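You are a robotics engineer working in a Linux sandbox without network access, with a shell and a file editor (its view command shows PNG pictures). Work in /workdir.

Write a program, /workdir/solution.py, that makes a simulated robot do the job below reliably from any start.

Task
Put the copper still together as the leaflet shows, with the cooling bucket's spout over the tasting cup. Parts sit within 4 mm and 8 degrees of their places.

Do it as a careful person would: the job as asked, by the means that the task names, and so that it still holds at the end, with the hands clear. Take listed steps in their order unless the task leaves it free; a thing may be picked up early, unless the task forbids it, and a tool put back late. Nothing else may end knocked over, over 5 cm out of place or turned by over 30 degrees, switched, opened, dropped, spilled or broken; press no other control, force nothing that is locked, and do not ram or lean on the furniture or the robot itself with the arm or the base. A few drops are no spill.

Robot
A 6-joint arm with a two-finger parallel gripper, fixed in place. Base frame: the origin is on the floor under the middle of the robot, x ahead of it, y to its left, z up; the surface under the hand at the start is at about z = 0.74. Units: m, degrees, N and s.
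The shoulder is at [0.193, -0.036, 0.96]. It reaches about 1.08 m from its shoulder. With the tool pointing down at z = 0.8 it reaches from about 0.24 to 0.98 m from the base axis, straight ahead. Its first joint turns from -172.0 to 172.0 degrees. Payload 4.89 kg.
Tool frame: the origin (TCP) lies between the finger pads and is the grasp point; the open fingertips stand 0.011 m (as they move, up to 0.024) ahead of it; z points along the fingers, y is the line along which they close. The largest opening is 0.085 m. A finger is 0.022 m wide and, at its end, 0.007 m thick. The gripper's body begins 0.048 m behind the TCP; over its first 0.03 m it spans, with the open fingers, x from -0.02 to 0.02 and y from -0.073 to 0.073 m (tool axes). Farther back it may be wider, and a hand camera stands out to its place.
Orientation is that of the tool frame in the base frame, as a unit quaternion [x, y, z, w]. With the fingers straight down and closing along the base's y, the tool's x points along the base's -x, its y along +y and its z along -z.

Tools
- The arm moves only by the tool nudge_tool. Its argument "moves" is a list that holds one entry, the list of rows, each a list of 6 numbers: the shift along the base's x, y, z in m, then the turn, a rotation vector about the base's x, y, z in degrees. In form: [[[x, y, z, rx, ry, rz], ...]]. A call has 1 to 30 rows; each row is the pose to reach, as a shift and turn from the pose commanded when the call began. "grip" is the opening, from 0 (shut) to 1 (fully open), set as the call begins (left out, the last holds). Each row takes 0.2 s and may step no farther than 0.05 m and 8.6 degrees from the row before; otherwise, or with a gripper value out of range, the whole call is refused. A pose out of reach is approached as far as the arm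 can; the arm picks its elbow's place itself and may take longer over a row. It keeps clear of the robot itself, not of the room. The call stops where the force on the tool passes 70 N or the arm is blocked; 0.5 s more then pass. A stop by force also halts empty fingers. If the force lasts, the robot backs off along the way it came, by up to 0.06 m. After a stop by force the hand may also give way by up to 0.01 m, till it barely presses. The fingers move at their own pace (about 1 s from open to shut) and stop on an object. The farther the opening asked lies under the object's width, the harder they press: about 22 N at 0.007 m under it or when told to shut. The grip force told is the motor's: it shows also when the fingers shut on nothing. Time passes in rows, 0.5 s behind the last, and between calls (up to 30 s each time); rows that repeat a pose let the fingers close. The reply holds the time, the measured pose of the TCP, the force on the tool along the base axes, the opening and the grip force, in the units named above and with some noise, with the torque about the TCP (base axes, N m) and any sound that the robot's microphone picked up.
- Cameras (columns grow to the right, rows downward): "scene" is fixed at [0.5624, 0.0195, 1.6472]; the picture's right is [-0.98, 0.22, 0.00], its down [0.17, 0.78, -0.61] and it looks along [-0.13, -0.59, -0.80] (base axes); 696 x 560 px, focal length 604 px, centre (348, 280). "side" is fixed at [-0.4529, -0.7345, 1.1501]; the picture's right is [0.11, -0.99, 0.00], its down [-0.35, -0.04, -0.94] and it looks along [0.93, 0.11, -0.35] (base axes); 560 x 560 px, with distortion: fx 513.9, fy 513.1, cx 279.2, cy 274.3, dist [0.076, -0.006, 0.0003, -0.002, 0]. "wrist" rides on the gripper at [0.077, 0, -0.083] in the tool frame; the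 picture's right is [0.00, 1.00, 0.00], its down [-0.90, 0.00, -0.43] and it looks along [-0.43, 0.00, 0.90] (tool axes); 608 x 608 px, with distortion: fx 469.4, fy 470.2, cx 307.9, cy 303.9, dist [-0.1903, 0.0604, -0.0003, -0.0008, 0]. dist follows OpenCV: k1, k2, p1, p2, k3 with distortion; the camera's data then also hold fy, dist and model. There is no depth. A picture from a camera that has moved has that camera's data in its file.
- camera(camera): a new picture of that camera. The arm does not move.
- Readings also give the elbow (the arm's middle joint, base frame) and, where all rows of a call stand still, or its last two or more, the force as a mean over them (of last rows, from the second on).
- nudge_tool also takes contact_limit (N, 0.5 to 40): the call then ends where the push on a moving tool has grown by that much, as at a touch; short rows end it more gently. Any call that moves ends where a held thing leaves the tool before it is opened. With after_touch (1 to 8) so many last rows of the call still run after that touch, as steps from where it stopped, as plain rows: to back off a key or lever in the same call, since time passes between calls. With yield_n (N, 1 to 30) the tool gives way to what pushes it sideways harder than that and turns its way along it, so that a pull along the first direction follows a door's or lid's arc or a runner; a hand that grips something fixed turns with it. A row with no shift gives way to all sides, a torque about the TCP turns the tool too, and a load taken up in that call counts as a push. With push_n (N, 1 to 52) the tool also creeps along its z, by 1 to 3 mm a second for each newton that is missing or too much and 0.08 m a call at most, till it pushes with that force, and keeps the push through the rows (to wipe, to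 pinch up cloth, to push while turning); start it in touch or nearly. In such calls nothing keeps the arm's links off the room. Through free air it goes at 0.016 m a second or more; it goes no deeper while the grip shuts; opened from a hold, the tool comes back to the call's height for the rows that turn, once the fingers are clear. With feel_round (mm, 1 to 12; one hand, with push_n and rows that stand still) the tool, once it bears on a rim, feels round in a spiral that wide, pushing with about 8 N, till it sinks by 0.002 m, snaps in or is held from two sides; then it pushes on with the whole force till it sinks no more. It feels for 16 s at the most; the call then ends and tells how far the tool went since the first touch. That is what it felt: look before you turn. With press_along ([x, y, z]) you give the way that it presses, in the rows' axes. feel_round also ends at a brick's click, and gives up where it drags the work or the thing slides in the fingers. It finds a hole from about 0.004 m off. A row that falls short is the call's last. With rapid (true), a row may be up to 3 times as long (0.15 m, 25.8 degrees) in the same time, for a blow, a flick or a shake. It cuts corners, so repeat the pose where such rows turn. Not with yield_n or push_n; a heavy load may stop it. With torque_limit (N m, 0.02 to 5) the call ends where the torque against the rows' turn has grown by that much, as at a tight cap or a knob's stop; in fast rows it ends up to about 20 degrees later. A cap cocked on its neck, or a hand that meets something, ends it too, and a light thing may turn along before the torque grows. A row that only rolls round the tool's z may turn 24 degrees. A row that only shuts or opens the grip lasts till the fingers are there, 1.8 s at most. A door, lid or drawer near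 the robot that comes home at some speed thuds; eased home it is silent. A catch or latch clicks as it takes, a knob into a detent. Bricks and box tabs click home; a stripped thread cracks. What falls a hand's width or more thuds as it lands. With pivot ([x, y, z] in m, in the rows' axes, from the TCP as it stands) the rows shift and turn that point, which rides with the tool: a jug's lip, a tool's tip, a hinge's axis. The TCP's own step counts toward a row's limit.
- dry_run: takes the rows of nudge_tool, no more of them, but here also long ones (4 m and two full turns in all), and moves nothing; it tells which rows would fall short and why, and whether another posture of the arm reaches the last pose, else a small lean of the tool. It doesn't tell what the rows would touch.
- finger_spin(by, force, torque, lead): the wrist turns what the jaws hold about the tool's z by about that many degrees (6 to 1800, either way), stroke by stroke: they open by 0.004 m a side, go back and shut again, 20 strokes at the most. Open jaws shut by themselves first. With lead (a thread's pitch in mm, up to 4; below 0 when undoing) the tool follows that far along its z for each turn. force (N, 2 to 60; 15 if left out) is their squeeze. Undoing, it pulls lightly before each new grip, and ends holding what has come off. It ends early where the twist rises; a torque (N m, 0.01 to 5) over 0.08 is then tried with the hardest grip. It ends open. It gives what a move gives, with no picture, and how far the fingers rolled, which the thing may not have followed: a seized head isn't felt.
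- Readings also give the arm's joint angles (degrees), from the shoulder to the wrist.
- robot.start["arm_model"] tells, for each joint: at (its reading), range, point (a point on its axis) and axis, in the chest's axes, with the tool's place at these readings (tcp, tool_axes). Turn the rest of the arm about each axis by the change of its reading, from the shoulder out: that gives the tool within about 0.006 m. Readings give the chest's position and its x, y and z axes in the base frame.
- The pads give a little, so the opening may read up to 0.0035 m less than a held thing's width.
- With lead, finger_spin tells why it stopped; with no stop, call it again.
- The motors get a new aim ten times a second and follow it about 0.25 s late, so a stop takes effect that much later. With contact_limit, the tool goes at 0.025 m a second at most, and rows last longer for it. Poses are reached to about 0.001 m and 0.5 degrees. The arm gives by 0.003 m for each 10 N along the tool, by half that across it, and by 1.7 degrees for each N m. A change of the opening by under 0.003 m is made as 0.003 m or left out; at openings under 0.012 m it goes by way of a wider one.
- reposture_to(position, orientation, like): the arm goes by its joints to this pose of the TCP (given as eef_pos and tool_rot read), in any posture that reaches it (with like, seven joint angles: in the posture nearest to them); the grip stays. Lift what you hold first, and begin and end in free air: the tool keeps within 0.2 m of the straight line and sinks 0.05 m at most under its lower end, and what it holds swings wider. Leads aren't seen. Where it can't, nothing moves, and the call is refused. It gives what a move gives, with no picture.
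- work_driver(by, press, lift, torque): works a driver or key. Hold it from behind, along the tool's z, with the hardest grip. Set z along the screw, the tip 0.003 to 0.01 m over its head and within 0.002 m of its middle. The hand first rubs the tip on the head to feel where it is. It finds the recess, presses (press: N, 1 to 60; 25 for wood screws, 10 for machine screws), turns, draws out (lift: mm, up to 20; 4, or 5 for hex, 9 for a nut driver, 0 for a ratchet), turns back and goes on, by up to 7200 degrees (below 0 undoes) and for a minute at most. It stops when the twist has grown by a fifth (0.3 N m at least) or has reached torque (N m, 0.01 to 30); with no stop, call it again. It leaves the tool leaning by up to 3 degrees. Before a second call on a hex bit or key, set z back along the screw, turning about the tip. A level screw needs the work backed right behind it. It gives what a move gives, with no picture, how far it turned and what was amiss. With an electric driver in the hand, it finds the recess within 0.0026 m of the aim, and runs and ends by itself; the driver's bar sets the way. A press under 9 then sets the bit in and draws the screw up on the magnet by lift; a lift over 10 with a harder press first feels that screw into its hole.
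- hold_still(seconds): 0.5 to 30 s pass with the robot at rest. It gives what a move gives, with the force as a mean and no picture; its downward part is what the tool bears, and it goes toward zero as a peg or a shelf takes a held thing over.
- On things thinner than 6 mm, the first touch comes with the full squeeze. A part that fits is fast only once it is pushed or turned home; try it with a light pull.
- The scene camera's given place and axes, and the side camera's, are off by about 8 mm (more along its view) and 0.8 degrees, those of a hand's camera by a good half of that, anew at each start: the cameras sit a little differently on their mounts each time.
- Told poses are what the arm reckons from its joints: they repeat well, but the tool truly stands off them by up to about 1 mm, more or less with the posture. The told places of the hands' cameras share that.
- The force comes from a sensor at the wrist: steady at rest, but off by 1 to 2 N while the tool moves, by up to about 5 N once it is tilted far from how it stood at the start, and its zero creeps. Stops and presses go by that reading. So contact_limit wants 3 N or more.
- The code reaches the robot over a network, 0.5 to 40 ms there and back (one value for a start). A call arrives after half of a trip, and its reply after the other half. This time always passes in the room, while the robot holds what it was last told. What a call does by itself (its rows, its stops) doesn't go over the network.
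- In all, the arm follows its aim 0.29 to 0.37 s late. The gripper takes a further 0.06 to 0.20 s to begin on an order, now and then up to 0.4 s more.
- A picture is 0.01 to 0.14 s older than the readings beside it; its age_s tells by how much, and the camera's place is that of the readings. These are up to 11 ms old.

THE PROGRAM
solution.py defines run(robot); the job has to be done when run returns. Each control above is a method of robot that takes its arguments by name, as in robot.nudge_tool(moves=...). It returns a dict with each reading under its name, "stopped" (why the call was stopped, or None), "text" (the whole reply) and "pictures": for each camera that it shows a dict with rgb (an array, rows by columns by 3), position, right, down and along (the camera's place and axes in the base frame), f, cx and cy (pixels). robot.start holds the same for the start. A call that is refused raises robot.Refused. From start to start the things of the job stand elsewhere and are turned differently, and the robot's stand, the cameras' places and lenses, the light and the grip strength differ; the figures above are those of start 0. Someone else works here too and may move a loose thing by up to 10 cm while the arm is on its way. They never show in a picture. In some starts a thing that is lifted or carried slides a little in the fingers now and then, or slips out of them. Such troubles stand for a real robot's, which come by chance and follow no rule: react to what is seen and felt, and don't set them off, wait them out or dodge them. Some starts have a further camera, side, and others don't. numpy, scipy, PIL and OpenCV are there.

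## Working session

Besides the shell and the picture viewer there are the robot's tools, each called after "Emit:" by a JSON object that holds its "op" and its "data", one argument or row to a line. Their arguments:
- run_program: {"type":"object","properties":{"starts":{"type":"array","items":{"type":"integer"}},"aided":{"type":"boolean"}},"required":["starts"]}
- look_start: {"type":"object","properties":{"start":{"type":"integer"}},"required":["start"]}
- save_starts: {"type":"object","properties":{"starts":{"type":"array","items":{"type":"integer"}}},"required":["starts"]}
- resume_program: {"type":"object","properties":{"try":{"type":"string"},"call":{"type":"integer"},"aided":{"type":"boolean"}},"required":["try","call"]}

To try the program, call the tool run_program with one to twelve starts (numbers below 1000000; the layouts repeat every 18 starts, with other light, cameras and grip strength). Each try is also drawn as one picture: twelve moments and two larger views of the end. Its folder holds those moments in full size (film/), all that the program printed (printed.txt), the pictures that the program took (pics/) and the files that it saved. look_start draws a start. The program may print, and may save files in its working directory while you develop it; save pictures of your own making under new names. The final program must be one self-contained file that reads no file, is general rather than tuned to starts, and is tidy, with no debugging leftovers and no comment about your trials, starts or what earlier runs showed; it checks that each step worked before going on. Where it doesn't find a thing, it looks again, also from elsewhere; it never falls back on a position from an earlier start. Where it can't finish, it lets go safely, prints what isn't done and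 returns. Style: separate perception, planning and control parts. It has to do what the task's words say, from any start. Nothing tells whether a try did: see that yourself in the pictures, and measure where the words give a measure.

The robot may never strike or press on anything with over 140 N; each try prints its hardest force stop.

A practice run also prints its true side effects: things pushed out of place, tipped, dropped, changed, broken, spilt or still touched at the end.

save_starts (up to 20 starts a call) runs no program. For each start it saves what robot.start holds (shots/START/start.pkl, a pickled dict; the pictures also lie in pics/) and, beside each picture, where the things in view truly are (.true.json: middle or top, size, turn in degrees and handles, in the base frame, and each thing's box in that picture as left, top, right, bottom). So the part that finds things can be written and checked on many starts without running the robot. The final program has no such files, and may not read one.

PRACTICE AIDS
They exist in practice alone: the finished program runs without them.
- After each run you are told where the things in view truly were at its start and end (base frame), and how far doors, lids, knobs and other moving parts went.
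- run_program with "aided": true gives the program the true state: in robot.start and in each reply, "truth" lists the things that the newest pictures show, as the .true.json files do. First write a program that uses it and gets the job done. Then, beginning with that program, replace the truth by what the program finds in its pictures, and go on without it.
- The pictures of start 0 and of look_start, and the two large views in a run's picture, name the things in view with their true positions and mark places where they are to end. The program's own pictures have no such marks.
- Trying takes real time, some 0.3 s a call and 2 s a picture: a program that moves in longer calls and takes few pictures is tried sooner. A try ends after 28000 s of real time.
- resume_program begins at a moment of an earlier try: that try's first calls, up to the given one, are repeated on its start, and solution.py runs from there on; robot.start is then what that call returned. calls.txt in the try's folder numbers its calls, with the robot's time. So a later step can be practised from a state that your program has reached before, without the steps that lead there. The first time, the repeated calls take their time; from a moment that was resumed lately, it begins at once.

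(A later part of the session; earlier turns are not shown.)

```bash
cd /workdir && cat src/e_world.py src/f_kin.py src/h_arm.py
```

```text
def steadiness(shape, down, angle):
    """How much a shape's centre rises, at the least, as it is tipped from resting on one side."""
    points = shape.cloud - shape.skin[:, :3].mean(axis=0)
    first, second = perpendiculars(down)
    tipped = unit([down + np.tan(np.radians(angle)) * (x * first + y * second)
                   for x, y, _ in map(direction, range(0, 360, 15))])
    return (points @ tipped.T).max(axis=0).min() - (points @ down).max()


@lru_cache(maxsize=None)
def rests(part):
    """The ways in which a part can rest on the table, upright first, as poses about its middle."""
    shape = part.shape
    faces = ConvexHull(shape.cloud - shape.skin[:, :3].mean(axis=0)).equations
    found = [-UP]
    for down in faces[np.argsort(-faces[:, 3]), :3]:
        alike = np.array([pose(yaw=angle)[:3, :3] @ down for angle in range(0, 360, part.period or 10)])
        if (np.max(alike @ np.array(found).T) < np.cos(np.radians(25))
                and steadiness(shape, down, 8) > -0.1 * MM):
            found.append(down)
    poses = []
    for down in found:
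        turn = pose(roll=180) if down[2] > 0.999 else twisted(
            np.eye(4), np.r_[0, 0, 0, turn_between(down, -UP)], np.zeros(3))
        middle = apply(turn, pivot_of(part))
        poses.append(shifted(turn, (-middle[0], -middle[1], -apply(turn, shape.cloud)[:, 2].min())))
    return poses


def pivot_of(part):
    """The point of a part about which it is turned in a search: on its axis, if it has one."""
    return part.shape.middle * (UP if part.shape.reach < 0.095 and part is not PIPE else 1)


def square(centre, half):
    return np.asarray(centre)[:2] + half * np.array([(-1, -1), (1, -1), (1, 1), (-1, 1)])


class World:
    """Where the things are, as far as the pictures have shown it."""

    SURE = 0.42

    def __init__(self):
        self.poses, self.seated, self.table = {}, [], TableMap()

    def bodies(self, *without):
        return [(part.shape, place) for part, place in self.poses.items() if part not in without]

    def around(self, place, *without):
        """The bodies that are near enough to a place to hide it or be seen behind it."""
        return [(shape, other) for shape, other in self.bodies(*without)
                if np.linalg.norm(apply(other, shape.middle) - place[:3, 3]) < shape.reach + 0.3]

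    def ideal(self, part):
        """The pose that a part has in a still without play."""
        return self.poses[BASE] if part is BASE else self.ideal(part.host) @ pose(
            np.array(part.seat) * MM)

    def seat(self, part):
        """The pose for a part: in its host, and as near to the ideal as the play allows."""
        ideal = self.ideal(part)
        ends = [(self.poses[part.host], ideal)]
        if part is PIPE:
            ends.append((self.poses[COIL], self.ideal(COIL)))
        points = []
        for host, due in ends:
            point = apply(host, np.array(part.seat) * MM)[:2]
            offset = due[:2, 3] - point
            points.append(point + unit(offset) * min(0.6 * np.linalg.norm(offset), 0.8 * MM))
        if part is PIPE:
            span = points[1] - points[0]
            start = (points[0] + points[1] - PIPE_SPAN * MM * unit(span)) / 2
            return pose((*start, ideal[2, 3]), heading(span))
        return pose((*points[0], ideal[2, 3]), yaw_of(ideal))

    def rate(self, part, place, views, extra=()):
        return likeness(part.shape, place, views, [*self.around(place, part), *extra])

    def refine(self, part, place, views, freedom=None, extra=(), spreads=(4, 2.5, 1.5, 1.0, 0.7)):
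        """Fit a part to the views; by default it may slide and turn as it does on a table."""
        if freedom is None:
            freedom = SLIDE_AND_TURN if part.period or tilt_of(place) > 10 else SLIDE
        return fit(part.shape, place, views, freedom, [*self.around(place, part), *extra], spreads)

    def follow(self, part, views, extra=()):
        """Update a part's pose if it is about where it was. None if the views can't tell."""
        place = self.refine(part, self.poses[part], views, extra=extra)
        score = self.rate(part, place, views, extra)
        if score is not None and score > self.SURE:
            self.poses[part] = place
        return None if score is None else score > self.SURE

    def follow_base(self, views, extra=()):
        """Update the pose of the base and, with it, those of the parts seated on it."""
        before = self.poses[BASE]
        found = self.follow(BASE, views, extra)
        self.carry_along(before)
        return found

    def carry_along(self, before):
        for part in self.seated:
            self.poses[part] = self.poses[BASE] @ inverse(before) @ self.poses[part]

    def shows(self, part, views):
        """Whether one of the views would show most of a part that is where it is thought to be."""
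        place = self.poses[part]
        points = apply(place, spread_sample(part.shape.skin, 40)[:, :3])
        return any(view.sees(points, self.around(place, part)).mean() > 0.7 for view in views)

    def sits(self, part, views):
        """Whether the views show a part level in its seat. If so, its pose is set there."""
        seat = self.seat(part)
        turn = wrap(yaw_of(self.poses[part]) - yaw_of(seat), part.period) if part.period else 0.0
        level = self.refine(part, seat @ pose(yaw=turn), views)
        free = self.refine(part, level, views, ANY_WAY, spreads=(6, 4, 2.5, 1.5, 1.0, 0.7))
        score, rival = (self.rate(part, place, views) or 0.0 for place in (level, free))
        turn = wrap(yaw_of(level) - yaw_of(seat), part.period) if part.period > 90 else 0.0
        if (score > max(self.SURE, 0.85 * rival) and abs(turn) < 5
                and np.linalg.norm(level[:3, 3] - seat[:3, 3]) < 3 * MM):
            self.poses[part] = level
            return True
        return False

    def attempt(self, part, start, views, freedom=None, spreads=(4, 2, 1)):
        """A fit of a part from a starting pose, with its score."""
        place = self.refine(part, start, views, freedom, spreads=spreads)
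        sunk = apply(place, part.shape.cloud)[:, 2].min() < TABLE - 3 * MM
        return 0.0 if sunk else self.rate(part, place, views) or 0.0, place

    def examine(self, part, views):
        """Fit a part in whatever way it leans or is turned over. Returns whether it is there."""
        shape, place, pivot = part.shape, self.poses[part], pivot_of(part)
        clues = [Evidence(view, self.around(place, part)) for view in views]
        starts = [place, place @ pose(pivot, roll=180) @ pose(-pivot)]
        if part in (BUCKET, COIL, TRIVET):
            spin = np.array([0, 0, 0, 0, 0, np.radians(part.period / 2)])
            starts = [align(shape, start, clues, spin, pivot, start[:3, :3]) for start in starts]
        starts += [align(shape, start, clues, np.array([0.012, 0.012, 0.02, 0.5, 0.5, 0.5]), pivot)
                   for start in (place, *starts)]
        score, free = best_of(self.attempt(part, start, views, ANY_WAY, (6, 4, 2.5, 1.5, 1.0, 0.7))
                              for start in starts)
        resting, settled = self.attempt(part, place, views, spreads=(4, 2.5, 1.5, 1.0, 0.7))
        self.poses[part] = settled if resting > 0.95 * score else free
        return max(score, resting) > self.SURE

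    def pick_out(self, part, votes, clues, fallen=False):
        """The best of the poses that the votes suggest for a part, with its score."""
        shape, pivot, large = part.shape, pivot_of(part), part.shape.reach > 0.12
        ways = rests(part) if fallen else rests(part)[:1]
        if part is PIPE:
            ways = [shifted(ways[0], 12 * MM * UP), *ways[1:]]
        guesses = []
        for rest in ways:
            on_end = abs(rest[2, 2]) > 0.99
            spins = on_end and part in (BUCKET, COIL)
            period = 1 if spins else part.period or 1 if on_end else 360
            peaks = votes.peaks(shape, rest, range(0, period, 6 if large else 12), 4)
            guesses += [(score, place, np.radians(part.period / 2) if spins else 0.15)
                        for score, place in peaks]
        options = [(0.0, None)]
        for _, place, turn in sorted(guesses, key=lambda guess: -guess[0])[:10 if fallen else 4]:
            views = [clue.view for clue in clues if clue.view.inside(
                clue.view.project(apply(place, shape.middle)), -600 * shape.reach)]
            level = align(shape, place, clues, np.array([0.012, 0.012, 0, 0, 0, turn]), pivot)
            options.append(self.attempt(part, level, views,
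                                        spreads=(8, 5, 3, 2, 1) if large else (4, 2, 1)))
            if not large and 0.05 < options[-1][0] < 0.7 > best_of(options)[0]:
                lean = 0.5 * fallen
                raised = align(shape, level, clues, np.array([0.01, 0.01, 0.025, lean, lean, lean]),
                               pivot)
                score, raised = self.attempt(part, raised, views, ANY_WAY)
                options.append((score - 0.1, raised))
            if best_of(options)[0] > 0.72 and not large and not fallen:
                break
        return best_of(options)

    def search(self, parts, views, near=None, fallen=False, least=SURE):
        """Look for parts on the table, or near a point of it. Returns those not found."""
        for part in parts:
            self.poses.pop(part, None)
        area = self.table.outline
        if near is not None:
            _, area = cv2.intersectConvexConvex(area, square(near, 0.25).astype(np.float32))
        if area is None or len(area) < 3:
            return list(parts)
        clues = [Evidence(view, self.bodies()) for view in views]
        votes = Votes(clues, cv2.convexHull(area)[:, 0], max(p.shape.reach for p in parts) + 0.02)
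        for part in parts:
            score, place = self.pick_out(part, votes, clues, fallen)
            if score > least:
                self.poses[part] = place
        return [part for part in parts if part not in self.poses]


# ======================================================================================
# Planning
# ======================================================================================

def tool_pose(position, yaw, pitch=0.0):
    """A tool pose with the fingers down, or pitched from there toward the heading yaw.

    The hand camera stands on the side opposite to that heading.
    """
    return pose(position, yaw, 180 - pitch)


def backed(tool, distance):
    return shifted(tool, -distance * tool[:3, 2])


class Kinematics:
    """The arm's geometry, read from its model.

    A posture is (swing, reach, height, pitch, splay, roll): the first joint's angle, the place of
    the wrist in the arm's plane, and the three angles of the tool against that plane (radians).
    Postures at which the arm has failed to arrive are barred from then on.
    """

    MAST = np.array([-0.093, -0.171])

    def __init__(self, start):
        model = start["arm_model"]
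        points, axes = np.array(model["point"]), np.array(model["axis"])
        chest = np.array(start["chest position"])
        side = unit(axes[1])
        self.centre = points[0] + chest
        self.offset = (points[5] - points[0]) @ side
        self.upper, self.fore = (np.linalg.norm(np.cross(b - a, side))
                                 for a, b in ((points[1], points[3]), (points[3], points[4])))
        self.span = self.upper + self.fore - 0.01
        self.wrist = abs((points[6] - points[5]) @ axes[5])
        self.hand = (np.array(model["tcp"]) - points[5]) @ axes[6]
        self.roll_limit = np.radians(model["range"][6][1] - 5)
        self.barred = []

    def posture(self, tool):
        """The posture for a tool pose, or one for each of an array of them."""
        forward = tool[..., :3, 2]
        x, y, z = np.moveaxis(tool[..., :3, 3] - self.hand * forward - self.centre, -1, 0)
        swing = np.arctan2(y, x) - np.arcsin(self.offset / np.maximum(np.hypot(x, y), 0.2))
        cos, sin = np.cos(swing), np.sin(swing)
        out = cos[..., None] * tool[..., 0, :3] + sin[..., None] * tool[..., 1, :3]
        side = cos[..., None] * tool[..., 1, :3] - sin[..., None] * tool[..., 0, :3]
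        pitch = np.arctan2(out[..., 2], -forward[..., 2])
        return np.array([swing, x * cos + y * sin - self.wrist * np.cos(pitch),
                         z - self.wrist * np.sin(pitch), pitch,
                         np.arcsin(np.clip(side[..., 2], -1, 1)),
                         np.arctan2(side[..., 0], side[..., 1])])

    def elbow(self, reach, height):
        """The elbow's place in the arm's plane."""
        span = np.hypot(reach, height)
        rise = np.arctan2(height, reach) + np.arccos(
            np.clip((span ** 2 + self.upper ** 2 - self.fore ** 2) / (2 * span * self.upper), -1, 1))
        return self.upper * np.cos(rise), self.upper * np.sin(rise)

    def off_mast(self, swing, reach, height):
        """How far the upper arm and the forearm keep from the mast on the robot's stand."""
        x, y = self.MAST - self.centre[:2]
        out, side = x * np.cos(swing) + y * np.sin(swing), y * np.cos(swing) - x * np.sin(swing)
        elbow, _ = self.elbow(reach, height)
        upper, fore = (out - np.clip(out, np.minimum(elbow, end), np.maximum(elbow, end))
                       for end in (0.0, reach))
        return np.minimum(np.hypot(upper, side - self.offset), np.hypot(fore, side)) - 0.1

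    def strain(self, tool):
        """A cost for tool poses that is infinite where the arm doesn't reach them with ease."""
        swing, reach, height, pitch, splay, roll = posture = self.posture(tool)
        span = np.hypot(reach, height)
        easy = ((reach > 0.14) & (0.26 < span) & (span < self.span) & (np.abs(swing) < 2.1)
                & (-0.95 < pitch) & (pitch < 1.62) & (-0.85 < splay) & (splay < 1.15)
                & (np.abs(roll) < self.roll_limit) & (self.off_mast(swing, reach, height) > 0.01)
                & (np.linalg.norm(tool[..., :2, 3] - self.centre[:2], axis=-1) > 0.24))
        for barred in self.barred:
            easy &= np.abs((posture.T - barred) * (2, 8, 8, 1, 1, 0.5)).T.max(axis=0) > 0.2
        return np.where(easy, np.exp((span - self.span) / 0.015) + splay ** 2 + 0.04 * roll ** 2,
                        np.inf)

    def raised(self, posture, level):
        """The posture with the TCP at least at a level, drawn in if it wouldn't reach there."""
        result = posture.copy()
        result[2] += max(level - self.tool(posture)[2, 3], 0.0)
        result[1] = min(result[1], np.sqrt(max(self.span ** 2 - result[2] ** 2, 0.02)))
        return result

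    @staticmethod
    def effort(begin, end):
        """The length of the way between two postures, with turns counted as lengths too."""
        swing, reach, height, pitch, splay, roll = np.abs(end - begin)
        shift = np.linalg.norm([swing * (max(begin[1], end[1]) + 0.2), reach, height])
        return max(shift + 0.25 * np.hypot(pitch, splay),
                   0.3 * (abs((end - begin)[0] - (end - begin)[5]) + np.hypot(pitch, splay)))

    def tool(self, posture):
        swing, reach, height, pitch, splay, roll = posture
        hub = (reach + self.wrist * np.cos(pitch), self.offset, height + self.wrist * np.sin(pitch))
        turn = pose(hub, 0, 180 - np.degrees(pitch), -np.degrees(splay))
        return (pose(self.centre, np.degrees(swing)) @ turn
                @ pose((0, 0, self.hand), np.degrees(roll)))

    def links(self, posture):
        """Centres of balls, 5.5 cm in radius, that cover the arm from the elbow to the hand."""
        swing, reach, height, pitch, splay, _ = posture
        elbow = np.insert(self.elbow(reach, height), 1, 0.0)
        wrist, side = np.array([reach, 0, height]), np.array([0, self.offset, 0])
        across = np.array([np.cos(pitch), 0, np.sin(pitch)])
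        hub = wrist + side + self.wrist * across
        forward = np.array([np.sin(pitch) * np.cos(splay), np.sin(splay),
                            -np.cos(pitch) * np.cos(splay)])
        balls = np.vstack([np.linspace(elbow, wrist, 8), np.linspace(elbow, elbow + 1.2 * side, 4),
                           np.linspace(wrist - 0.1 * side, wrist + side, 4),
                           np.linspace(wrist + side - 0.015 * across, hub, 3),
                           np.linspace(hub - 0.015 * forward, hub + 0.07 * forward, 3)])
        return apply(pose(self.centre, np.degrees(swing)), balls)


# ======================================================================================
# Control
# ======================================================================================

class Mishap(Exception):
    """A step didn't go as planned and has to be begun again."""


class Stuck(Exception):
    """The job can't go on."""


class Arm:
    """The robot's motions and readings."""

    STRIDE = 0.034

    def __init__(self, robot):
        self.robot, self.camera, self.kinematics = robot, Camera(), Kinematics(robot.start)
        self.read(robot.start)

    def read(self, reply):
        self.tool = pose(reply["eef_pos"])
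        self.tool[:3, :3] = Rotation.from_quat(reply["tool_rot"]).as_matrix()
        self.gap, self.squeeze = reply["finger_gap"], reply["finger_force"]

    def look(self):
        view = View(self.robot.camera(camera="wrist")["pictures"]["wrist"], self.camera, self.gap)
        self.tool = view.tool
        return view

    def run(self, tools, **options):
        """Go through tool poses. Returns why the robot stopped, if it did."""
        for batch in np.array_split(np.array(tools), 1 + (len(tools) - 1) // 30):
            rows = [[*(tool[:3, 3] - self.tool[:3, 3]),
                     *np.degrees(rotation_between(self.tool, tool))] for tool in batch]
            try:
                reply = self.robot.nudge_tool(moves=[np.round(rows, 5).tolist()], **options)
            except self.robot.Refused as refusal:
                raise Mishap(f"a move was refused: {refusal}") from refusal
            self.read(reply)
            if reply["stopped"]:
                return reply["stopped"]
        return None

    def glide(self, way, effort, stride=STRIDE):
        """Follow a way, a function from 0..1 to tool poses, starting and stopping gently."""
        pieces = 1 + int(effort / stride / 17)
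        steps = np.linspace(0, 1, 3 + int(1.5 * effort / stride / pieces))[1:]
        shares = [*(steps ** 2 * (3 - 2 * steps)), 1.0]
        for piece in range(pieces):
            tools = [way((piece + share) / pieces) for share in shares]
            stopped = self.run(tools)
            if stopped:
                raise Mishap(stopped)
            if apart(self.tool, tools[-1]) > 0.015:
                self.kinematics.barred.append(self.kinematics.posture(way(1.0)))
                raise Mishap("the arm fell short")

    def travel(self, route):
        for begin, end in zip(route, route[1:]):
            effort = self.kinematics.effort(begin, end)
            if effort > 0.5 * MM:
                self.glide(lambda share: self.kinematics.tool(begin + share * (end - begin)), effort)

    def line(self, goal, stride=0.02):
        start = self.tool
        self.glide(lambda share: blend(start, goal, share), apart(start, goal), stride)

    def feel(self, goal, stride, limit):
        """Go slowly in a straight line, stopping at a touch. Returns whether it stopped."""
        shares = np.linspace(0, 1, 2 + int(apart(self.tool, goal) / stride))[1:]
        tools = [blend(self.tool, goal, share) for share in shares]
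        return self.run([*tools, goal], contact_limit=limit) is not None

    def grip(self, gap):
        self.run([self.tool] * 3, grip=float(np.clip(gap / OPEN, 0, 1)))
```

```bash
cd /workdir && cat src/g_plan.py
```

```text
OPEN = 0.085
PLAY = 0.012
APPROACH = (0.0, 0.02, 0.045, 0.08, 0.13)
TIGHT = 3.5 * MM
HOVER = 0.025


def box_distances(boxes, points, far):
    """For each box, how far the nearest point is from it; negative if one lies inside."""
    middles, halves = (boxes[:, :3] + boxes[:, 3:]) / 2, (boxes[:, 3:] - boxes[:, :3]) / 2
    for axis in (2, 0, 1):
        points = points[(points[:, axis] > boxes[:, axis].min() - far)
                        & (points[:, axis] < boxes[:, 3 + axis].max() + far)]
    x, y, z = (np.abs(points[:, k] - middles[:, k, None]) - halves[:, k, None] for k in range(3))
    outside = np.sqrt(np.maximum(x, 0) ** 2 + np.maximum(y, 0) ** 2 + np.maximum(z, 0) ** 2)
    return np.min(outside + np.minimum(np.maximum(np.maximum(x, y), z), 0), axis=1, initial=far)


def hand_at(gap):
    return hand_boxes(round(min(gap, OPEN) / MM)) * MM


def headroom(boxes, upward):
    """How high the hand's boxes are over the table, given the row of its pose that tells heights.

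    The pads, for which a touch of the table is harmless, count as higher than they are.
    """
    middles, halves = (boxes[:, :3] + boxes[:, 3:]) / 2, (boxes[:, 3:] - boxes[:, :3]) / 2
    heights = upward[..., 3:] + upward[..., :3] @ middles.T - np.abs(upward[..., :3]) @ halves.T
    heights[..., :2] += 2.8 * MM
    return heights.min(axis=-1) - TABLE


def slant(upward):
    """A cost for a tool that doesn't point straight down, given the same row."""
    return 10 * (1 + upward[..., 2])


def attitude_cost(upward, width):
    """The cost of a pinching tool's slant; infinite where the hand would meet the table."""
    height = np.minimum(*(headroom(hand_at(gap), upward) for gap in (width, width + PLAY)))
    return np.where(height > TIGHT, slant(upward), np.inf)


@lru_cache(maxsize=None)
def grasps(handle):
    """The tool poses in a part's frame that pinch a handle, with their costs."""
    line = np.linspace(handle.start, handle.end, 21) * MM
    length, tip = np.linalg.norm(line[-1] - line[0]), fingertip(handle.width * MM)
    middles = np.array([(side * MM, 0, tip - depth * MM) for side in (0, -4, 4, -7, 7)
                        for depth in (-2, 0, 1, 2, 3, 4, 7, 10, 14, 19)])
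    holds, costs = [], []
    for closing in map(unit, handle.closings):
        first = unit(np.cross(closing, np.cross(line[0] - line[-1], closing)) * 1e-3
                     + closing[2] * closing - UP)
        for angle in np.radians(range(0, 360, 10)):
            forward = np.cos(angle) * first + np.sin(angle) * np.cross(closing, first)
            hold = np.eye(4)
            hold[:3, :3] = np.c_[np.cross(closing, forward), closing, forward]
            x, _, z = np.moveaxis((line - line[10]) @ hold[:3, :3] + middles[:, None], -1, 0)
            on_pad = (np.abs(x) < 10 * MM) & (z < tip - MM) & (z > tip - 36 * MM)
            for middle, across, along, on in zip(middles, x, z, on_pad):
                touch = length * on.mean()
                if touch >= 4 * MM:
                    holds.append(shifted(hold, line[10] - hold[:3, :3] @ middle))
                    costs.append(5 * np.exp(-touch / (5 * MM)) + 0.03 * abs(middle[0]) / MM
                                 + 2.5 * np.exp((along[on].mean() - tip) / (4 * MM))
                                 + 2.5 * np.exp((np.abs(across[on]).min() - 11 * MM) / (3 * MM)))
    return np.array(holds), np.array(costs) + handle.cost


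def bulk_holds(part, place):
    """Holds that pinch a part round its middle from any side, the plainest first, with widths."""
    points = apply(place, part.shape.cloud)
    middle = apply(place, part.shape.skin[:, :3].mean(axis=0))
    for depth, side, pitch, yaw in product((7, 3), (0, 5, -5, 9, -9), (0, 15, -15, 30, -30),
                                           range(0, 360, 15)):
        tips = tool_pose(middle, yaw, pitch) @ pose((side * MM, 0, depth * MM))
        x, y, z = apply(inverse(tips), points).T
        between = y[(np.abs(x) < 11 * MM) & (z < 0)]
        if len(between) and (width := np.ptp(between)) + PLAY < OPEN:
            shift = pose((0, between.min() + width / 2, -fingertip(width)))
            yield inverse(place) @ tips @ shift, width


def fits_hand(part, hold, width):
    """Whether the hand keeps clear of the part as it comes, open, and as it pinches it."""
    points = apply(inverse(hold), part.shape.cloud)
    return all(box_distances(hand_at(gap), points + back * UP, 2 * MM).min() > margin
               for gap, back, margin in ((width + 2.5 * MM, 0, 0), (width + PLAY, 0, 1.5 * MM),
                                         (width + PLAY, 0.015, MM), (width + PLAY, 0.035, MM)))


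def copies(period):
    return np.array([pose(yaw=angle) for angle in range(0, 360, period or 15)])


@dataclass
class Goals:
    """Poses for a part: each of some attitudes at each of some sites, which keep heights."""

    attitudes: np.ndarray
    rise: float
    sites: np.ndarray = field(default_factory=lambda: np.eye(4)[None])

    @property
    def tilt(self):
        return tilt_of(self.attitudes[0])

    def floor(self, holds, width):
        """For each hold, a cost that no tool pose for these goals is under."""
        return np.min([attitude_cost(row @ holds, width) for row in self.attitudes[:, 2]], axis=0)

    def poses(self, hold, width):
        """The goals that come into question for a hold."""
        costs = attitude_cost(self.attitudes[:, 2] @ hold, width)
        return (self.sites[:, None] @ self.attitudes[costs < costs.min() + 1]).reshape(-1, 4, 4)


def put_down_goals(part, tilt, sites):
    """Ways to leave a part on the table, first those that bring it nearest to standing upright.

    The tilt is the one that it has lain at.
    """
    def rank(rest):
        shaky = steadiness(part.shape, -rest[2, :3], 15) < -0.25 * MM
        return shaky, max(tilt_of(rest) - tilt, 0) + tilt_of(rest)

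    for rest in sorted(rests(part), key=rank):
        turns = np.eye(4)[None] if tilt_of(rest) < 5 else copies(part.period)
        yield Goals(shifted(rest, TABLE * UP) @ turns, HOVER, sites)


def rise_from(part, place):
    """How far a part has to be lifted to come free."""
    lowest = apply(place, part.shape.cloud)[:, 2].min()
    return 0.04 if lowest < TABLE + 0.015 else max(0.04, part.depth * MM + 0.02)


class Space:
    """The room that the arm has among some bodies."""

    FAR = 0.03

    def __init__(self, kinematics, bodies):
        self.kinematics = kinematics
        self.clouds = [(apply(place, shape.middle), shape.reach, apply(place, shape.cloud))
                       for shape, place in bodies]
        self.tree = cKDTree(np.vstack([np.zeros((1, 3)), *(cloud for *_, cloud in self.clouds)]))

    def room(self, tool, gap, load=None):
        """The least clearance of the arm, the hand and its load, which is points in the tool frame.

        The pads, whose place is known best, count as farther off than they are.
        """
        boxes, centre = hand_at(gap), apply(tool, (0.02, 0, -0.06))
        near = [cloud for middle, reach, cloud in self.clouds
                if np.linalg.norm(middle - centre) < reach + 0.16]
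        hand = box_distances(boxes, apply(inverse(tool), np.vstack([np.zeros((1, 3)), *near])),
                             self.FAR)
        hand[:2] *= 2
        links = self.kinematics.links(self.kinematics.posture(tool))
        room = min(hand.min(), headroom(boxes, tool[2]), self.distance(links, 0.06 + self.FAR) - 0.06)
        return room if load is None else min(room, self.distance(apply(tool, load), self.FAR))

    def distance(self, points, far):
        return min(self.tree.query(points, distance_upper_bound=far)[0].min(), far,
                   points[:, 2].min() - TABLE)

    def best_tool(self, tools, width, rise, bound=np.inf, extra=0.0):
        """Of tool poses at which to take or leave a part, the best one's cost and index.

        The hand needs room to come or go along its fingers, open, and to rise with the part.
        """
        stations = np.repeat(tools[None], len(APPROACH) + 4, axis=0)
        stations[:len(APPROACH), :, :3, 3] -= np.multiply.outer(APPROACH, tools[:, :3, 2])
        stations[len(APPROACH):, :, 2, 3] += np.linspace(0, rise, 4)[:, None]
        gaps = [width + PLAY] * len(APPROACH) + [width] * 4
        cheap = extra + slant(tools[:, 2]) + self.kinematics.strain(stations).max(axis=0)
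        best = (bound, None)
        for index in np.argsort(cheap):
            if cheap[index] >= best[0] - 0.05:
                break
            cost = cheap[index]
            for tool, gap in zip(stations[:, index], gaps):
                room = self.room(tool, gap)
                cost = max(cost, cheap[index] + 4 * np.exp(-room / (5 * MM))
                           if room > TIGHT else np.inf)
                if cost >= best[0]:
                    break
            else:
                best = (cost, index)
        return best

    def plan_move(self, part, place, goals, rise=0.04, bound=26.0):
        """The best way to take a part for one of the goals: the hold and its width, or None."""
        start, options = Goals(place @ copies(part.period), rise), []
        for handle in part.handles:
            (holds, costs), width = grasps(handle), handle.width * MM
            leave = goals.floor(holds, width)
            floor = costs + start.floor(holds, width) + leave
            options += [(floor[i], costs[i], leave[i], holds[i], width)
                        for i in np.flatnonzero(floor < bound)]
        plan, patience = None, 25
        for floor, cost, least, hold, width in sorted(options, key=lambda option: option[0]):
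            if floor >= bound or not patience:
                break
            takes, leaves = start.poses(hold, width) @ hold, goals.poses(hold, width) @ hold
            strains = [self.kinematics.strain(tools).min() for tools in (takes, leaves)]
            if floor + sum(strains) >= bound or not fits_hand(part, hold, width):
                continue
            patience -= plan is not None
            take, index = self.best_tool(takes, width, start.rise, bound - cost - least)
            if index is None:
                continue
            leave, goal = self.best_tool(leaves, width, goals.rise, bound - cost - take)
            if goal is not None:
                bound, plan = cost + take + leave, (inverse(place) @ takes[index], width)
        return plan

    def plan_rescue(self, part, place):
        """A hold, with its width, that gets a part out of a tight spot. None if there is none."""
        for hold, width in bulk_holds(part, place):
            tools = (place @ hold)[None]
            if (self.best_tool(tools, width, 0.01)[1] is not None and fits_hand(part, hold, width)):
                return hold, width
        return None

    def free_sites(self, outline, near, count=3):
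        """Free places on the table, in easy reach and not far from a point, at all headings."""
        steps = np.arange(-1.0, 1.0, 0.03)
        spots = np.dstack(np.meshgrid(steps, steps)).reshape(-1, 2)
        edge = depth_inside(outline, spots)
        spots, edge = spots[edge > 0.08], edge[edge > 0.08]
        free, _ = cKDTree(self.tree.data[::5, :2]).query(spots)
        radius = np.linalg.norm(spots - self.kinematics.centre[:2], axis=1)
        costs = (np.linalg.norm(spots - near[:2], axis=1) + 8 * np.maximum(0.14 - free, 0)
                 + 4 * np.maximum(0.15 - edge, 0) + 3 * np.maximum(np.abs(radius - 0.62) - 0.08, 0))
        sites = []
        for _ in range(count if len(spots) else 0):
            spot = spots[costs.argmin()]
            sites += [pose((*spot, 0), yaw) for yaw in range(0, 360, 15)]
            costs[np.linalg.norm(spots - spot, axis=1) < 0.1] += 0.3
        return np.array(sites)

    def way_out(self, tool, gap, load, rise):
        """The shift that lifts a load: straight up unless it lies under something."""
        def room(shift):
            return min(self.room(shifted(tool, share * shift), gap, load)
                       for share in np.linspace(0.25, 1, 6))

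        if room(rise * UP) > min(self.room(tool, gap, load) - MM, MM):
            return rise * UP
        return max([rise * UP] + [0.06 * direction(angle) + lift * UP for lift in (0.012, rise)
                                  for angle in range(0, 360, 30)], key=room)

    def route(self, start, goal, gap, load=None):
        """Postures that lead up from one tool pose, over all that is in the way and down to another."""
        arm = self.kinematics
        first, last = arm.posture(start), arm.posture(goal)
        ends = [self.room(tool, gap, load) for tool in (start, goal)]
        far = np.linalg.norm(start[:2, 3] - goal[:2, 3]) > 0.08

        def clear(begin, end, margin, floor=TABLE - 1):
            for posture in np.linspace(begin, end, 2 + int(arm.effort(begin, end) / 0.015)):
                tool = arm.tool(posture)
                lowest = min(headroom(hand_at(gap), tool[2]) + TABLE,
                             np.inf if load is None else apply(tool, load)[:, 2].min())
                if lowest < floor or self.room(tool, gap, load) < margin:
                    return False
            return True

        for level in np.arange(min(start[2, 3], goal[2, 3]), 1.3, 0.02):
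            up, over = arm.raised(first, level), arm.raised(last, level)
            if (clear(up, over, 0.02, TABLE + 0.12 * far)
                    and clear(first, up, min(ends[0] - MM, 2 * MM))
                    and clear(over, last, min(ends[1] - MM, 2 * MM))):
                return [first, up, over, last]
        return None

    def viewpoints(self, targets, distance, count, hiders, eyes=(), gap=OPEN, load=None):
        """Tool poses from which the camera sees some points, from sides as different as may be."""
        middle, options = targets.mean(axis=0), []
        for yaw in range(0, 360, 30):
            for pitch in (-10, 5, 20, 35):
                tool = tool_pose((0, 0, 0), yaw, pitch)
                camera = tool @ TOLD_MOUNT
                eye = middle - distance * unit(camera[:3, 2] - 0.15 * camera[:3, 1])
                tool[:3, 3] = eye - camera[:3, 3]
                strain = self.kinematics.strain(tool)
                if np.isfinite(strain) and self.room(tool, gap, load) > 0.025:
                    depth, _ = cast(hiders, eye, unit(targets - eye))
                    hidden = np.mean(depth < np.linalg.norm(targets - eye, axis=1))
                    options.append((80 * hidden + 10 * (strain + slant(tool[2])), eye, tool))
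        eyes, chosen = list(eyes), []
        while options and len(chosen) < count:
            _, eye, tool = options.pop(np.argmin([
                cost - min([50, *(angle_between(eye - middle, other - middle) for other in eyes)])
                for cost, eye, _ in options]))
            eyes.append(eye)
            chosen.append(tool)
        return sorted(chosen, key=lambda tool: self.kinematics.posture(tool)[5])


def survey_stations(kinematics, rings, pitch):
    """Tool poses high over the table, in rings around the robot."""
    for radius in rings:
        for angle in np.arange(-150, 150, np.degrees(0.26 / (radius + 0.1))):
            tool = tool_pose((kinematics.centre + radius * direction(angle)) * (1, 1, 0)
                             + (TABLE + 0.37) * UP, angle, pitch)
            if np.isfinite(kinematics.strain(tool)):
                yield tool
```

```bash
cd /workdir && cat src/i_job.py dev/debug.py
```

```text
@dataclass
class Load:
    """A part in the hand: the tool's pose in its frame, the pinched width and its tilt before."""

    part: Part
    hold: np.ndarray
    width: float
    tilt: float

    def body(self, tool):
        return self.part.shape, tool @ inverse(self.hold)

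    def points(self):
        return apply(inverse(self.hold), self.part.shape.cloud[::7])


class Job:
    """The assembly, step by step."""

    ATTEMPTS = 14
    SURVEYS = (((0.36, 0.58, 0.80), 0), ((0.3, 0.47, 0.69), 15))

    def __init__(self, robot):
        self.arm, self.world, self.load = Arm(robot), World(), None
        self.world.table.add(View(robot.start["pictures"]["wrist"], self.arm.camera, self.arm.gap))

    # ---- Getting about ----

    def space(self, *without):
        return Space(self.arm.kinematics, self.world.bodies(*without))

    def travel(self, goal):
        route = self.space().route(self.arm.tool, goal, self.arm.gap,
                                   self.load and self.load.points())
        if route is None:
            raise Mishap("there is no free way")
        self.arm.travel(route)

    def back_off(self, distance=0.1):
        """Draw the empty hand back along its fingers, as far as it has room."""
        arm, space = self.arm, self.space()
        least, goal = min(space.room(arm.tool, arm.gap), TIGHT) - 2 * MM, None
        for step in np.linspace(0.01, distance, 10):
            tool = backed(arm.tool, step)
            if space.room(tool, arm.gap) < least or np.isinf(arm.kinematics.strain(tool)):
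                break
            goal = tool
        if goal is not None:
            arm.line(goal)

    # ---- Looking ----

    def look(self):
        """A picture with the empty fingers out of the way."""
        if self.arm.gap < OPEN - 5 * MM and self.space().room(self.arm.tool, OPEN) > 0.01:
            self.arm.grip(OPEN)
        return self.arm.look()

    def survey(self, rings, pitch):
        """Pictures from above of the whole table, whose outline grows with them."""
        kinematics, table, views = self.arm.kinematics, self.world.table, []
        space = self.space()
        stations = [tool for tool in survey_stations(kinematics, rings, pitch)
                    if space.room(tool, OPEN) > 0.025]
        while True:
            here = kinematics.posture(self.arm.tool)
            wanted = [index for index, tool in enumerate(stations) if not views
                      or depth_inside(table.outline, apply(tool, (-0.08, 0, 0.3))) > -0.08]
            if not wanted:
                return views
            self.travel(stations.pop(min(wanted, key=lambda index: kinematics.effort(
                here, kinematics.posture(stations[index])))))
            views.append(self.look())
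            table.add(views[-1])

    def look_round(self, part, place, distance, count, known=()):
        """Pictures of a part's place from other sides than those of the known views."""
        targets, views = apply(place, spread_sample(part.shape.skin, 60)[:, :3]), []
        for tool in self.space().viewpoints(targets, distance, count, self.world.bodies(part),
                                            [view.eye for view in known]):
            self.travel(tool)
            views.append(self.look())
        return views

    def look_closely(self, part, count, known=()):
        return self.look_round(part, self.world.poses[part],
                               min(0.19 + 1.3 * part.shape.reach, 0.36), count, known)

    def take_stock(self):
        """Find all the things on the table, and the hand camera's true mount."""
        world, camera, views = self.world, self.arm.camera, []
        for rings, pitch in self.SURVEYS:
            views += self.survey(rings, pitch)
            if not world.search([BASE], views, least=0.25):
                break
        else:
            raise Stuck("the base is not to be seen")
        world.poses[BASE], = calibrate(camera, world.bodies(), views, (12, 8, 5, 3, 2, 1.5, 1))
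        missing = world.search([LEAFLET, STAND], views, least=0.3) + world.search(LARGEST_FIRST, views)
        near = self.look_round(BASE, world.poses[BASE], 0.33, 5)
        if not world.follow(BASE, near):
            self.relocate(BASE)
            views, near = [], self.look_round(BASE, world.poses[BASE], 0.33, 5)
        world.poses[BASE], = calibrate(camera, [(BASE.shape, world.poses[BASE])], views + near,
                                       (3, 2, 1.5, 1, 1))
        for part in missing:
            self.find(part)
        self.review(near)

    def sweeps(self, part, last):
        """Sets of pictures in which to look for a part: around its last place, then everywhere."""
        if last is not None:
            views = []
            for _ in range(2):
                views += self.look_round(part, last, 0.42, 3, views)
                yield views, apply(last, part.shape.middle)
        for rings, pitch in self.SURVEYS:
            yield self.survey(rings, pitch), None

    def find(self, part, last=None):
        """Look for a part, however it lies, till it is found. Returns the pictures of the search."""
        world, taken = self.world, []
        world.poses.pop(part, None)
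        for taken, near in self.sweeps(part, last):
            if not world.search([part], taken, near, fallen=part in STEPS, least=0.2):
                close = self.look_closely(part, 3)
                if world.examine(part, close) if part in STEPS else world.follow(part, close):
                    break
                del world.poses[part]
        return taken

    def relocate(self, part):
        """Look for a thing that isn't where it was."""
        world, before = self.world, self.world.poses[part]
        if part in world.seated:
            world.seated.remove(part)
        self.find(part, before)
        if part is BASE:
            if BASE not in world.poses:
                raise Stuck("the base is not to be seen")
            world.carry_along(before)

    def review(self, views):
        """Check the things that the views show. Returns whether one had been moved."""
        world, moved = self.world, False
        for part, before in list(world.poses.items()):
            if (world.shows(part, views) and (world.rate(part, before, views) or 0.0) < 0.15
                    and not (world.follow_base(views) if part is BASE else world.follow(part, views))):
                self.relocate(part)
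                moved = True
        return moved

    # ---- Taking a part ----

    def seat_goals(self, part):
        return Goals(self.world.seat(part) @ copies(part.period), part.depth * MM + 0.03)

    def table_goals(self, part, place, tilt):
        sites = self.space(part).free_sites(self.world.table.outline, place[:3, 3])
        return put_down_goals(part, tilt, sites)

    def plan(self, part, place, onward=False):
        """How to take a part for its seat or else to set it down better: the hold and its width.

        To go onward, it must at least end nearer to upright. None if there is no way.
        """
        space, tilt = self.space(part), tilt_of(place)
        for goals in (self.seat_goals(part), *self.table_goals(part, place, tilt)):
            if onward and goals.tilt > max(tilt - 10, 5):
                break
            if plan := space.plan_move(part, place, goals, rise_from(part, place)):
                return plan
        return None

    def watch(self, part, hold, view):
        """Check that a part which the hand nears, and the things around it, are where they were."""
        world, planned = self.world, self.world.poses[part] @ hold
        if not world.follow(part, [view]):
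            self.back_off()
            self.relocate(part)
            raise Mishap(f"the {part.name} wasn't there")
        if apart(world.poses[part] @ hold, planned) > 0.02 or self.review([view]):
            raise Mishap("something has been moved")

    def reach_for(self, part, hold, width):
        """Bring the open fingers round a part, looking at it on the way."""
        world, arm = self.world, self.arm
        self.travel(backed(world.poses[part] @ hold, APPROACH[-1]))
        self.watch(part, hold, self.look())
        arm.grip(width + PLAY)
        arm.line(backed(world.poses[part] @ hold, APPROACH[2]))
        self.watch(part, hold, arm.look())
        arm.line(backed(world.poses[part] @ hold, APPROACH[2] - 5 * MM))
        tool = world.poses[part] @ hold
        if arm.feel(tool, 3 * MM, 4) and apart(arm.tool, tool) > 2.5 * MM:
            self.back_off()
            self.relocate(part)
            raise Mishap(f"the fingers met something at the {part.name}")

    def take(self, part, hold, width):
        world, arm = self.world, self.arm
        self.reach_for(part, hold, width)
        arm.grip(width - 9 * MM)
        place = world.poses.pop(part)
        self.load = Load(part, inverse(place) @ arm.tool, width, tilt_of(place))
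        self.check_grip()
        lift = self.space().way_out(arm.tool, arm.gap, self.load.points(), rise_from(part, place))
        if arm.feel(shifted(arm.tool, lift), 4 * MM, 15):
            raise Mishap(f"the {part.name} didn't come up with the hand")
        self.measure_load(arm.look())

    def holding(self):
        load, arm = self.load, self.arm
        return arm.squeeze > 6 and max(load.width - 7 * MM, MM) < arm.gap < load.width + 7 * MM

    def check_grip(self):
        if not self.holding():
            raise Mishap(f"the {self.load.part.name} is not in the fingers")

    def measure_load(self, view):
        """See how the part sits in the fingers."""
        self.check_grip()
        load = self.load
        score, place = find_in_hand(*load.body(view.tool), view, self.world.around(view.tool))
        if score > 0.2:
            load.hold = inverse(place) @ view.tool
        return score

    # ---- Leaving a part ----

    def suited(self, goals):
        """The goals that suit the load as it is held, the best first, each at another heading."""
        load, space = self.load, self.space()
        poses = goals.poses(load.hold, load.width)
        tools = poses @ load.hold
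        costs = 0.1 * np.array([np.linalg.norm(rotation_between(self.arm.tool, t)) for t in tools])
        while (index := space.best_tool(tools, load.width, goals.rise, extra=costs)[1]) is not None:
            yield poses[index]
            costs[np.sum(poses[:, :3, :3] * poses[index, :3, :3], axis=(1, 2)) > 2.6] = np.inf

    def choose_rest(self):
        """A free place on the table for the load, at best one from which it can be taken onward."""
        load = self.load
        for goals in self.table_goals(load.part, load.body(self.arm.tool)[1], load.tilt):
            if options := list(islice(self.suited(goals), 8)):
                return next((goal for goal in options if self.plan(load.part, goal, onward=True)),
                            options[0])
        raise Stuck(f"there is no way to set the {load.part.name} down")

    def aim(self):
        """Look at the load and its seat. Returns the tool pose that seats it with the least turn."""
        world, load, view = self.world, self.load, self.arm.look()
        self.measure_load(view)
        held = [load.body(view.tool)]
        world.follow_base([view], held)
        for host in (DOME, COIL) if load.part is PIPE else (load.part.host,):
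            if host is not BASE:
                world.follow(host, [view], held)
        seat = world.seat(load.part)
        turn = yaw_of(held[0][1]) - yaw_of(seat)
        period = load.part.period
        return seat @ pose(yaw=period * round(turn / period) if period else turn) @ load.hold

    def lower(self, tool):
        """Go down gently to about a tool pose, till the load rests."""
        if not self.arm.feel(shifted(tool, 2.5 * MM * UP), 1.5 * MM, 4):
            self.arm.feel(shifted(tool, -5 * MM * UP), 0.6 * MM, 3)

    def seat(self):
        """Put the load into its seat and let go. Returns False, still holding it, if it can't."""
        arm, part = self.arm, self.load.part
        goals = self.seat_goals(part)
        goal = next(self.suited(goals), None)
        if goal is None:
            return False
        self.travel(shifted(goal @ self.load.hold, goals.rise * UP))
        for _ in range(3):
            for height in (8 * MM, 4 * MM):
                tool = self.aim()
                if self.space().room(tool, arm.gap) < 0:
                    arm.line(shifted(arm.tool, 0.02 * UP))
                    return False
                arm.line(shifted(tool, (part.depth * MM + height) * UP))
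            self.lower(tool)
            view = arm.look()
            self.measure_load(view)
            if self.load.body(view.tool)[1][2, 3] - goal[2, 3] < max(3.5 * MM, min(
                    part.depth, 12) * MM / 2):
                self.release()
                return True
            arm.line(shifted(arm.tool, (tool[2, 3] + part.depth * MM + 0.015 - arm.tool[2, 3]) * UP))
        return False

    def set_down(self):
        """Leave the load at a free place on the table, as near to upright as its hold allows."""
        arm, load, goal = self.arm, self.load, self.choose_rest()
        self.travel(shifted(goal @ load.hold, HOVER * UP))
        self.measure_load(arm.look())
        arm.line(shifted(goal @ load.hold, 8 * MM * UP))
        self.lower(goal @ load.hold)
        self.release()
        if not self.world.examine(load.part, self.look_closely(load.part, 2)):
            self.relocate(load.part)

    def release(self):
        self.check_grip()
        arm, load = self.arm, self.load
        self.world.poses[load.part], self.load = load.body(arm.tool)[1], None
        arm.grip(load.width + PLAY)
        self.back_off()

    def confirm(self, part):
        """Look at a part from several sides and tell whether it is in its seat."""
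        world, views = self.world, [self.look()]
        for count in (1, 2):
            views += self.look_closely(part, count, views)
            world.follow_base(views)
            if world.sits(part, views):
                return True
        if not world.examine(part, views):
            self.relocate(part)
        return False

    # ---- The whole job ----

    def recover(self):
        """Get the hand free, and learn where a part that it has lost has gone."""
        arm, load = self.arm, self.load
        if load is not None and self.holding():
            self.set_down()
        elif load is not None:
            self.load, last = None, load.body(arm.tool)[1]
            arm.grip(min(arm.gap + PLAY + 9 * MM, load.width + PLAY))
            self.back_off(0.06)
            self.review(self.find(load.part, shifted(last, (TABLE - last[2, 3]) * UP)))

    def fit_in(self, part):
        """One attempt at a step, which may only get the part into a better position for the next."""
        if part not in self.world.poses:
            self.find(part)
        if part not in self.world.poses:
            raise Stuck(f"the {part.name} is not to be seen")
        place = self.world.poses[part]
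        plan = self.plan(part, place) or self.space(part).plan_rescue(part, place)
        if plan is None:
            raise Stuck(f"there is no way to take the {part.name}")
        self.take(part, *plan)
        if not self.seat():
            self.set_down()
        elif self.confirm(part):
            self.world.seated.append(part)

    def next_part(self):
        return next((part for part in STEPS if part not in self.world.seated), None)

    def check_still(self):
        """Look at the finished still from all round, and strike off what no longer sits."""
        world = self.world
        views = self.look_round(BOILER, shifted(world.poses[BASE], 0.08 * UP), 0.36, 4)
        world.follow_base(views)
        for part in STEPS:
            if world.shows(part, views) and not (world.sits(part, views) or self.confirm(part)):
                if part in world.seated:
                    world.seated.remove(part)

    def run(self):
        self.take_stock()
        attempts = dict.fromkeys(STEPS, 0)
        while part := self.next_part():
            attempts[part] += 1
            if attempts[part] > self.ATTEMPTS:
                raise Stuck(f"the {part.name} didn't go into its seat")
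            try:
                self.recover()
                if part is self.next_part():
                    self.fit_in(part)
                if not self.next_part():
                    self.check_still()
            except Mishap as mishap:
                print(f"{part.name}: {mishap}")

    def stand_clear(self):
        """Leave whatever the hand holds where it is, gently, and draw the hand away."""
        arm = self.arm
        if self.load is not None and self.holding():
            lowest = apply(arm.tool, self.load.points())[:, 2].min()
            arm.feel(shifted(arm.tool, (TABLE - lowest - 5 * MM) * UP), 2 * MM, 4)
            self.release()
        self.load, here = None, arm.kinematics.posture(arm.tool)
        space = self.space()
        self.travel(min((tool for tool in survey_stations(arm.kinematics, (0.36,), 0)
                         if space.room(tool, OPEN) >= space.FAR),
                        key=lambda tool: arm.kinematics.effort(here, arm.kinematics.posture(tool))))


def run(robot):
    job = Job(robot)
    for stage in (job.run, job.stand_clear):
        try:
            stage()
        except (Stuck, Mishap) as reason:
            print(f"Stopped: {reason}.")
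    left = [part.name for part in STEPS if part not in job.world.seated]
    print(f"Not in place: {', '.join(left)}." if left else "The still is assembled.")


# ---- DEV ONLY ----
import pickle, time, traceback, json
_LOG = open('log.txt', 'w'); _N = [0]; _TRUTH = {}; _T = [0.0]; _PICS = []; _T0 = time.process_time()
_NAMES = {'still base': BASE, 'spirit burner': BURNER, 'wick holder': WICK, 'tasting cup': CUP, 'iron trivet': TRIVET,
          'copper boiler': BOILER, 'copper dome': DOME, 'cooling bucket': BUCKET, 'copper coil': COIL,
          'swan neck pipe': PIPE, 'thermometer': THERMOMETER, 'pipe stand': STAND, 'leaflet': LEAFLET}
def _log(*a):
    print(f'[{_N[0]} t{_T[0]:.0f} c{time.process_time()-_T0:.0f}]', *a, file=_LOG, flush=True)
def _p(m):
    return f'({m[0,3]*1000:.1f},{m[1,3]*1000:.1f},{m[2,3]*1000:.1f} y{yaw_of(m):.1f} t{tilt_of(m):.1f})'
def _bbox(part, place):
    c = apply(place, part.shape.cloud)
    return c
def _cmp(part, place):
    t = _TRUTH.get(part)
    if t is None: return ''
    c = apply(place, part.shape.cloud); loc = apply(pose(yaw=-t['yaw']), c)
    mid = apply(pose(yaw=t['yaw']), (loc.min(0) + loc.max(0)) / 2)
    if not part.period: mid = (c.min(0) + c.max(0)) / 2
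    return f" err{np.round((mid - t['centre']) * 1000, 1).tolist()} truth(y{t['yaw']} t{t.get('tilt')} z{t.get('foot_top_z')})"
class _Robot:
    def __init__(self, robot):
        self._r = robot; self.start = robot.start; self.Refused = robot.Refused
        self._truth(robot.start)
    def _truth(self, r):
        for t in r.get('truth') or []:
            if t['name'] in _NAMES: _TRUTH[_NAMES[t['name']]] = t
    def __getattr__(self, name):
        f = getattr(self._r, name)
        def call(**k):
            _N[0] += 1
            r = f(**k); self._truth(r)
            if name == 'camera':
                p = dict(r['pictures'][k['camera']]); rgb = p.pop('rgb')
                _PICS.append((_N[0], p, _JOB[0].arm.gap if _JOB else 0, r.get('truth')))
                _log('   cam', len(_PICS) - 1)
            else:
                _T[0] = r['time']
                o = {a: b for a, b in k.items() if a != 'moves'}
                m = k.get('moves', [[[0] * 6]])[0]
                _log('   ', name[:5], len(m), np.round(np.array(m[-1]) * [1e3, 1e3, 1e3, 1, 1, 1], 1).tolist(), o, '->', r['eef_pos'], 'F', r['contact_force'], 'M', r['moment'], 'g', r['finger_gap'], r['finger_force'], r['stopped'] or '',
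                     *[l for l in r['text'].split('\n') if any(w in l.lower() for w in ('sound', 'short', 'thud', 'click', 'microph'))])
            return r
        return call
_JOB = []; _STATES = []
def _wrap(cls, name, show=None):
    f = getattr(cls, name)
    def g(self, *a, **k):
        d = ' '.join(x.name if isinstance(x, Part) else str([y.name for y in x]) if isinstance(x, (list, tuple)) and x and isinstance(x[0], Part) else '' for x in a)
        if cls is Job: _log(name, d)
        try:
            r = f(self, *a, **k)
        except Exception as e:
            _log(name, 'raised', repr(e)); raise
        if show: _log(name, d, '=>', show(self, r, *a, **k))
        if _JOB:
            j = _JOB[0]
            _STATES.append((_N[0], len(_PICS), name, {p.name: m.copy() for p, m in j.world.poses.items()}, j.load and (j.load.part.name, j.load.hold.copy()), j.arm.camera.mount.copy()))
        return r
    setattr(cls, name, g)
def _show_parts(w, parts):
    return '; '.join(f'{p.name[:8]} {_p(w.poses[p])}{_cmp(p, w.poses[p])}' if p in w.poses else f'{p.name} MISSING' for p in parts)
_SHOW = {
 'take_stock': lambda s, r: _p(s.arm.camera.mount) + '\n  ' + _show_parts(s.world, list(s.world.poses)).replace('; ', '\n  '),
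 'measure_load': lambda s, r, v, *a, **k: f'{r} hold {_p(s.load.hold)} part {_p(s.load.body(v.tool)[1])}{_cmp(s.load.part, s.load.body(v.tool)[1])}',
 'confirm': lambda s, r, p, *a: f'{r} {_show_parts(s.world, [p])} seat {_p(s.world.seat(p))}',
 'find': lambda s, r, p, *a: _show_parts(s.world, [p]),
 'plan': lambda s, r, p, *a: f'w{r[1]*1000:.0f} tool {_p(s.world.poses[p] @ r[0])} part {_p(s.world.poses[p])}',
 'choose_goal': lambda s, r, *a: 'None' if r is None else f'part {_p(r)} tool {_p(r @ s.load.hold)}',
 'seat': lambda s, r: f'{r}',
}
for _n, _f in list(vars(Job).items()):
    if callable(_f) and _n not in ('__init__', 'space', 'travel', 'check_grip', 'aim', 'run', 'holding', 'look', 'next_part', 'seat_goals', 'table_goals', 'rise', 'sweeps', 'look_round', 'back_off') and not isinstance(_f, (staticmethod, type)):
        _wrap(Job, _n, _SHOW.get(_n))
_wrap(World, 'follow', lambda s, r, p, v, extra=(), *a, **k: f'{r} {s.rate(p, s.poses[p], v, extra)} {_show_parts(s, [p])}')
_wrap(World, 'pick_out', lambda s, r, p, *a, **k: f'{r[0]:.2f} ' + (_p(r[1]) if r[1] is not None else ''))
_wrap(World, 'examine', lambda s, r, p, v: f'{r} {s.rate(p, s.poses[p], v)} {_show_parts(s, [p])}')
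_init = Job.__init__
def _init2(self, robot):
    _init(self, robot); _JOB.append(self)
Job.__init__ = _init2
_run = run
def run(robot):
    try:
        _run(_Robot(robot))
    except Exception:
        traceback.print_exc(); _log(traceback.format_exc())
    finally:
        _log('END')
        pickle.dump((_PICS, _STATES, {k: v for k, v in robot.start.items() if k != 'pictures'}), open('dbg.pkl', 'wb'))
```

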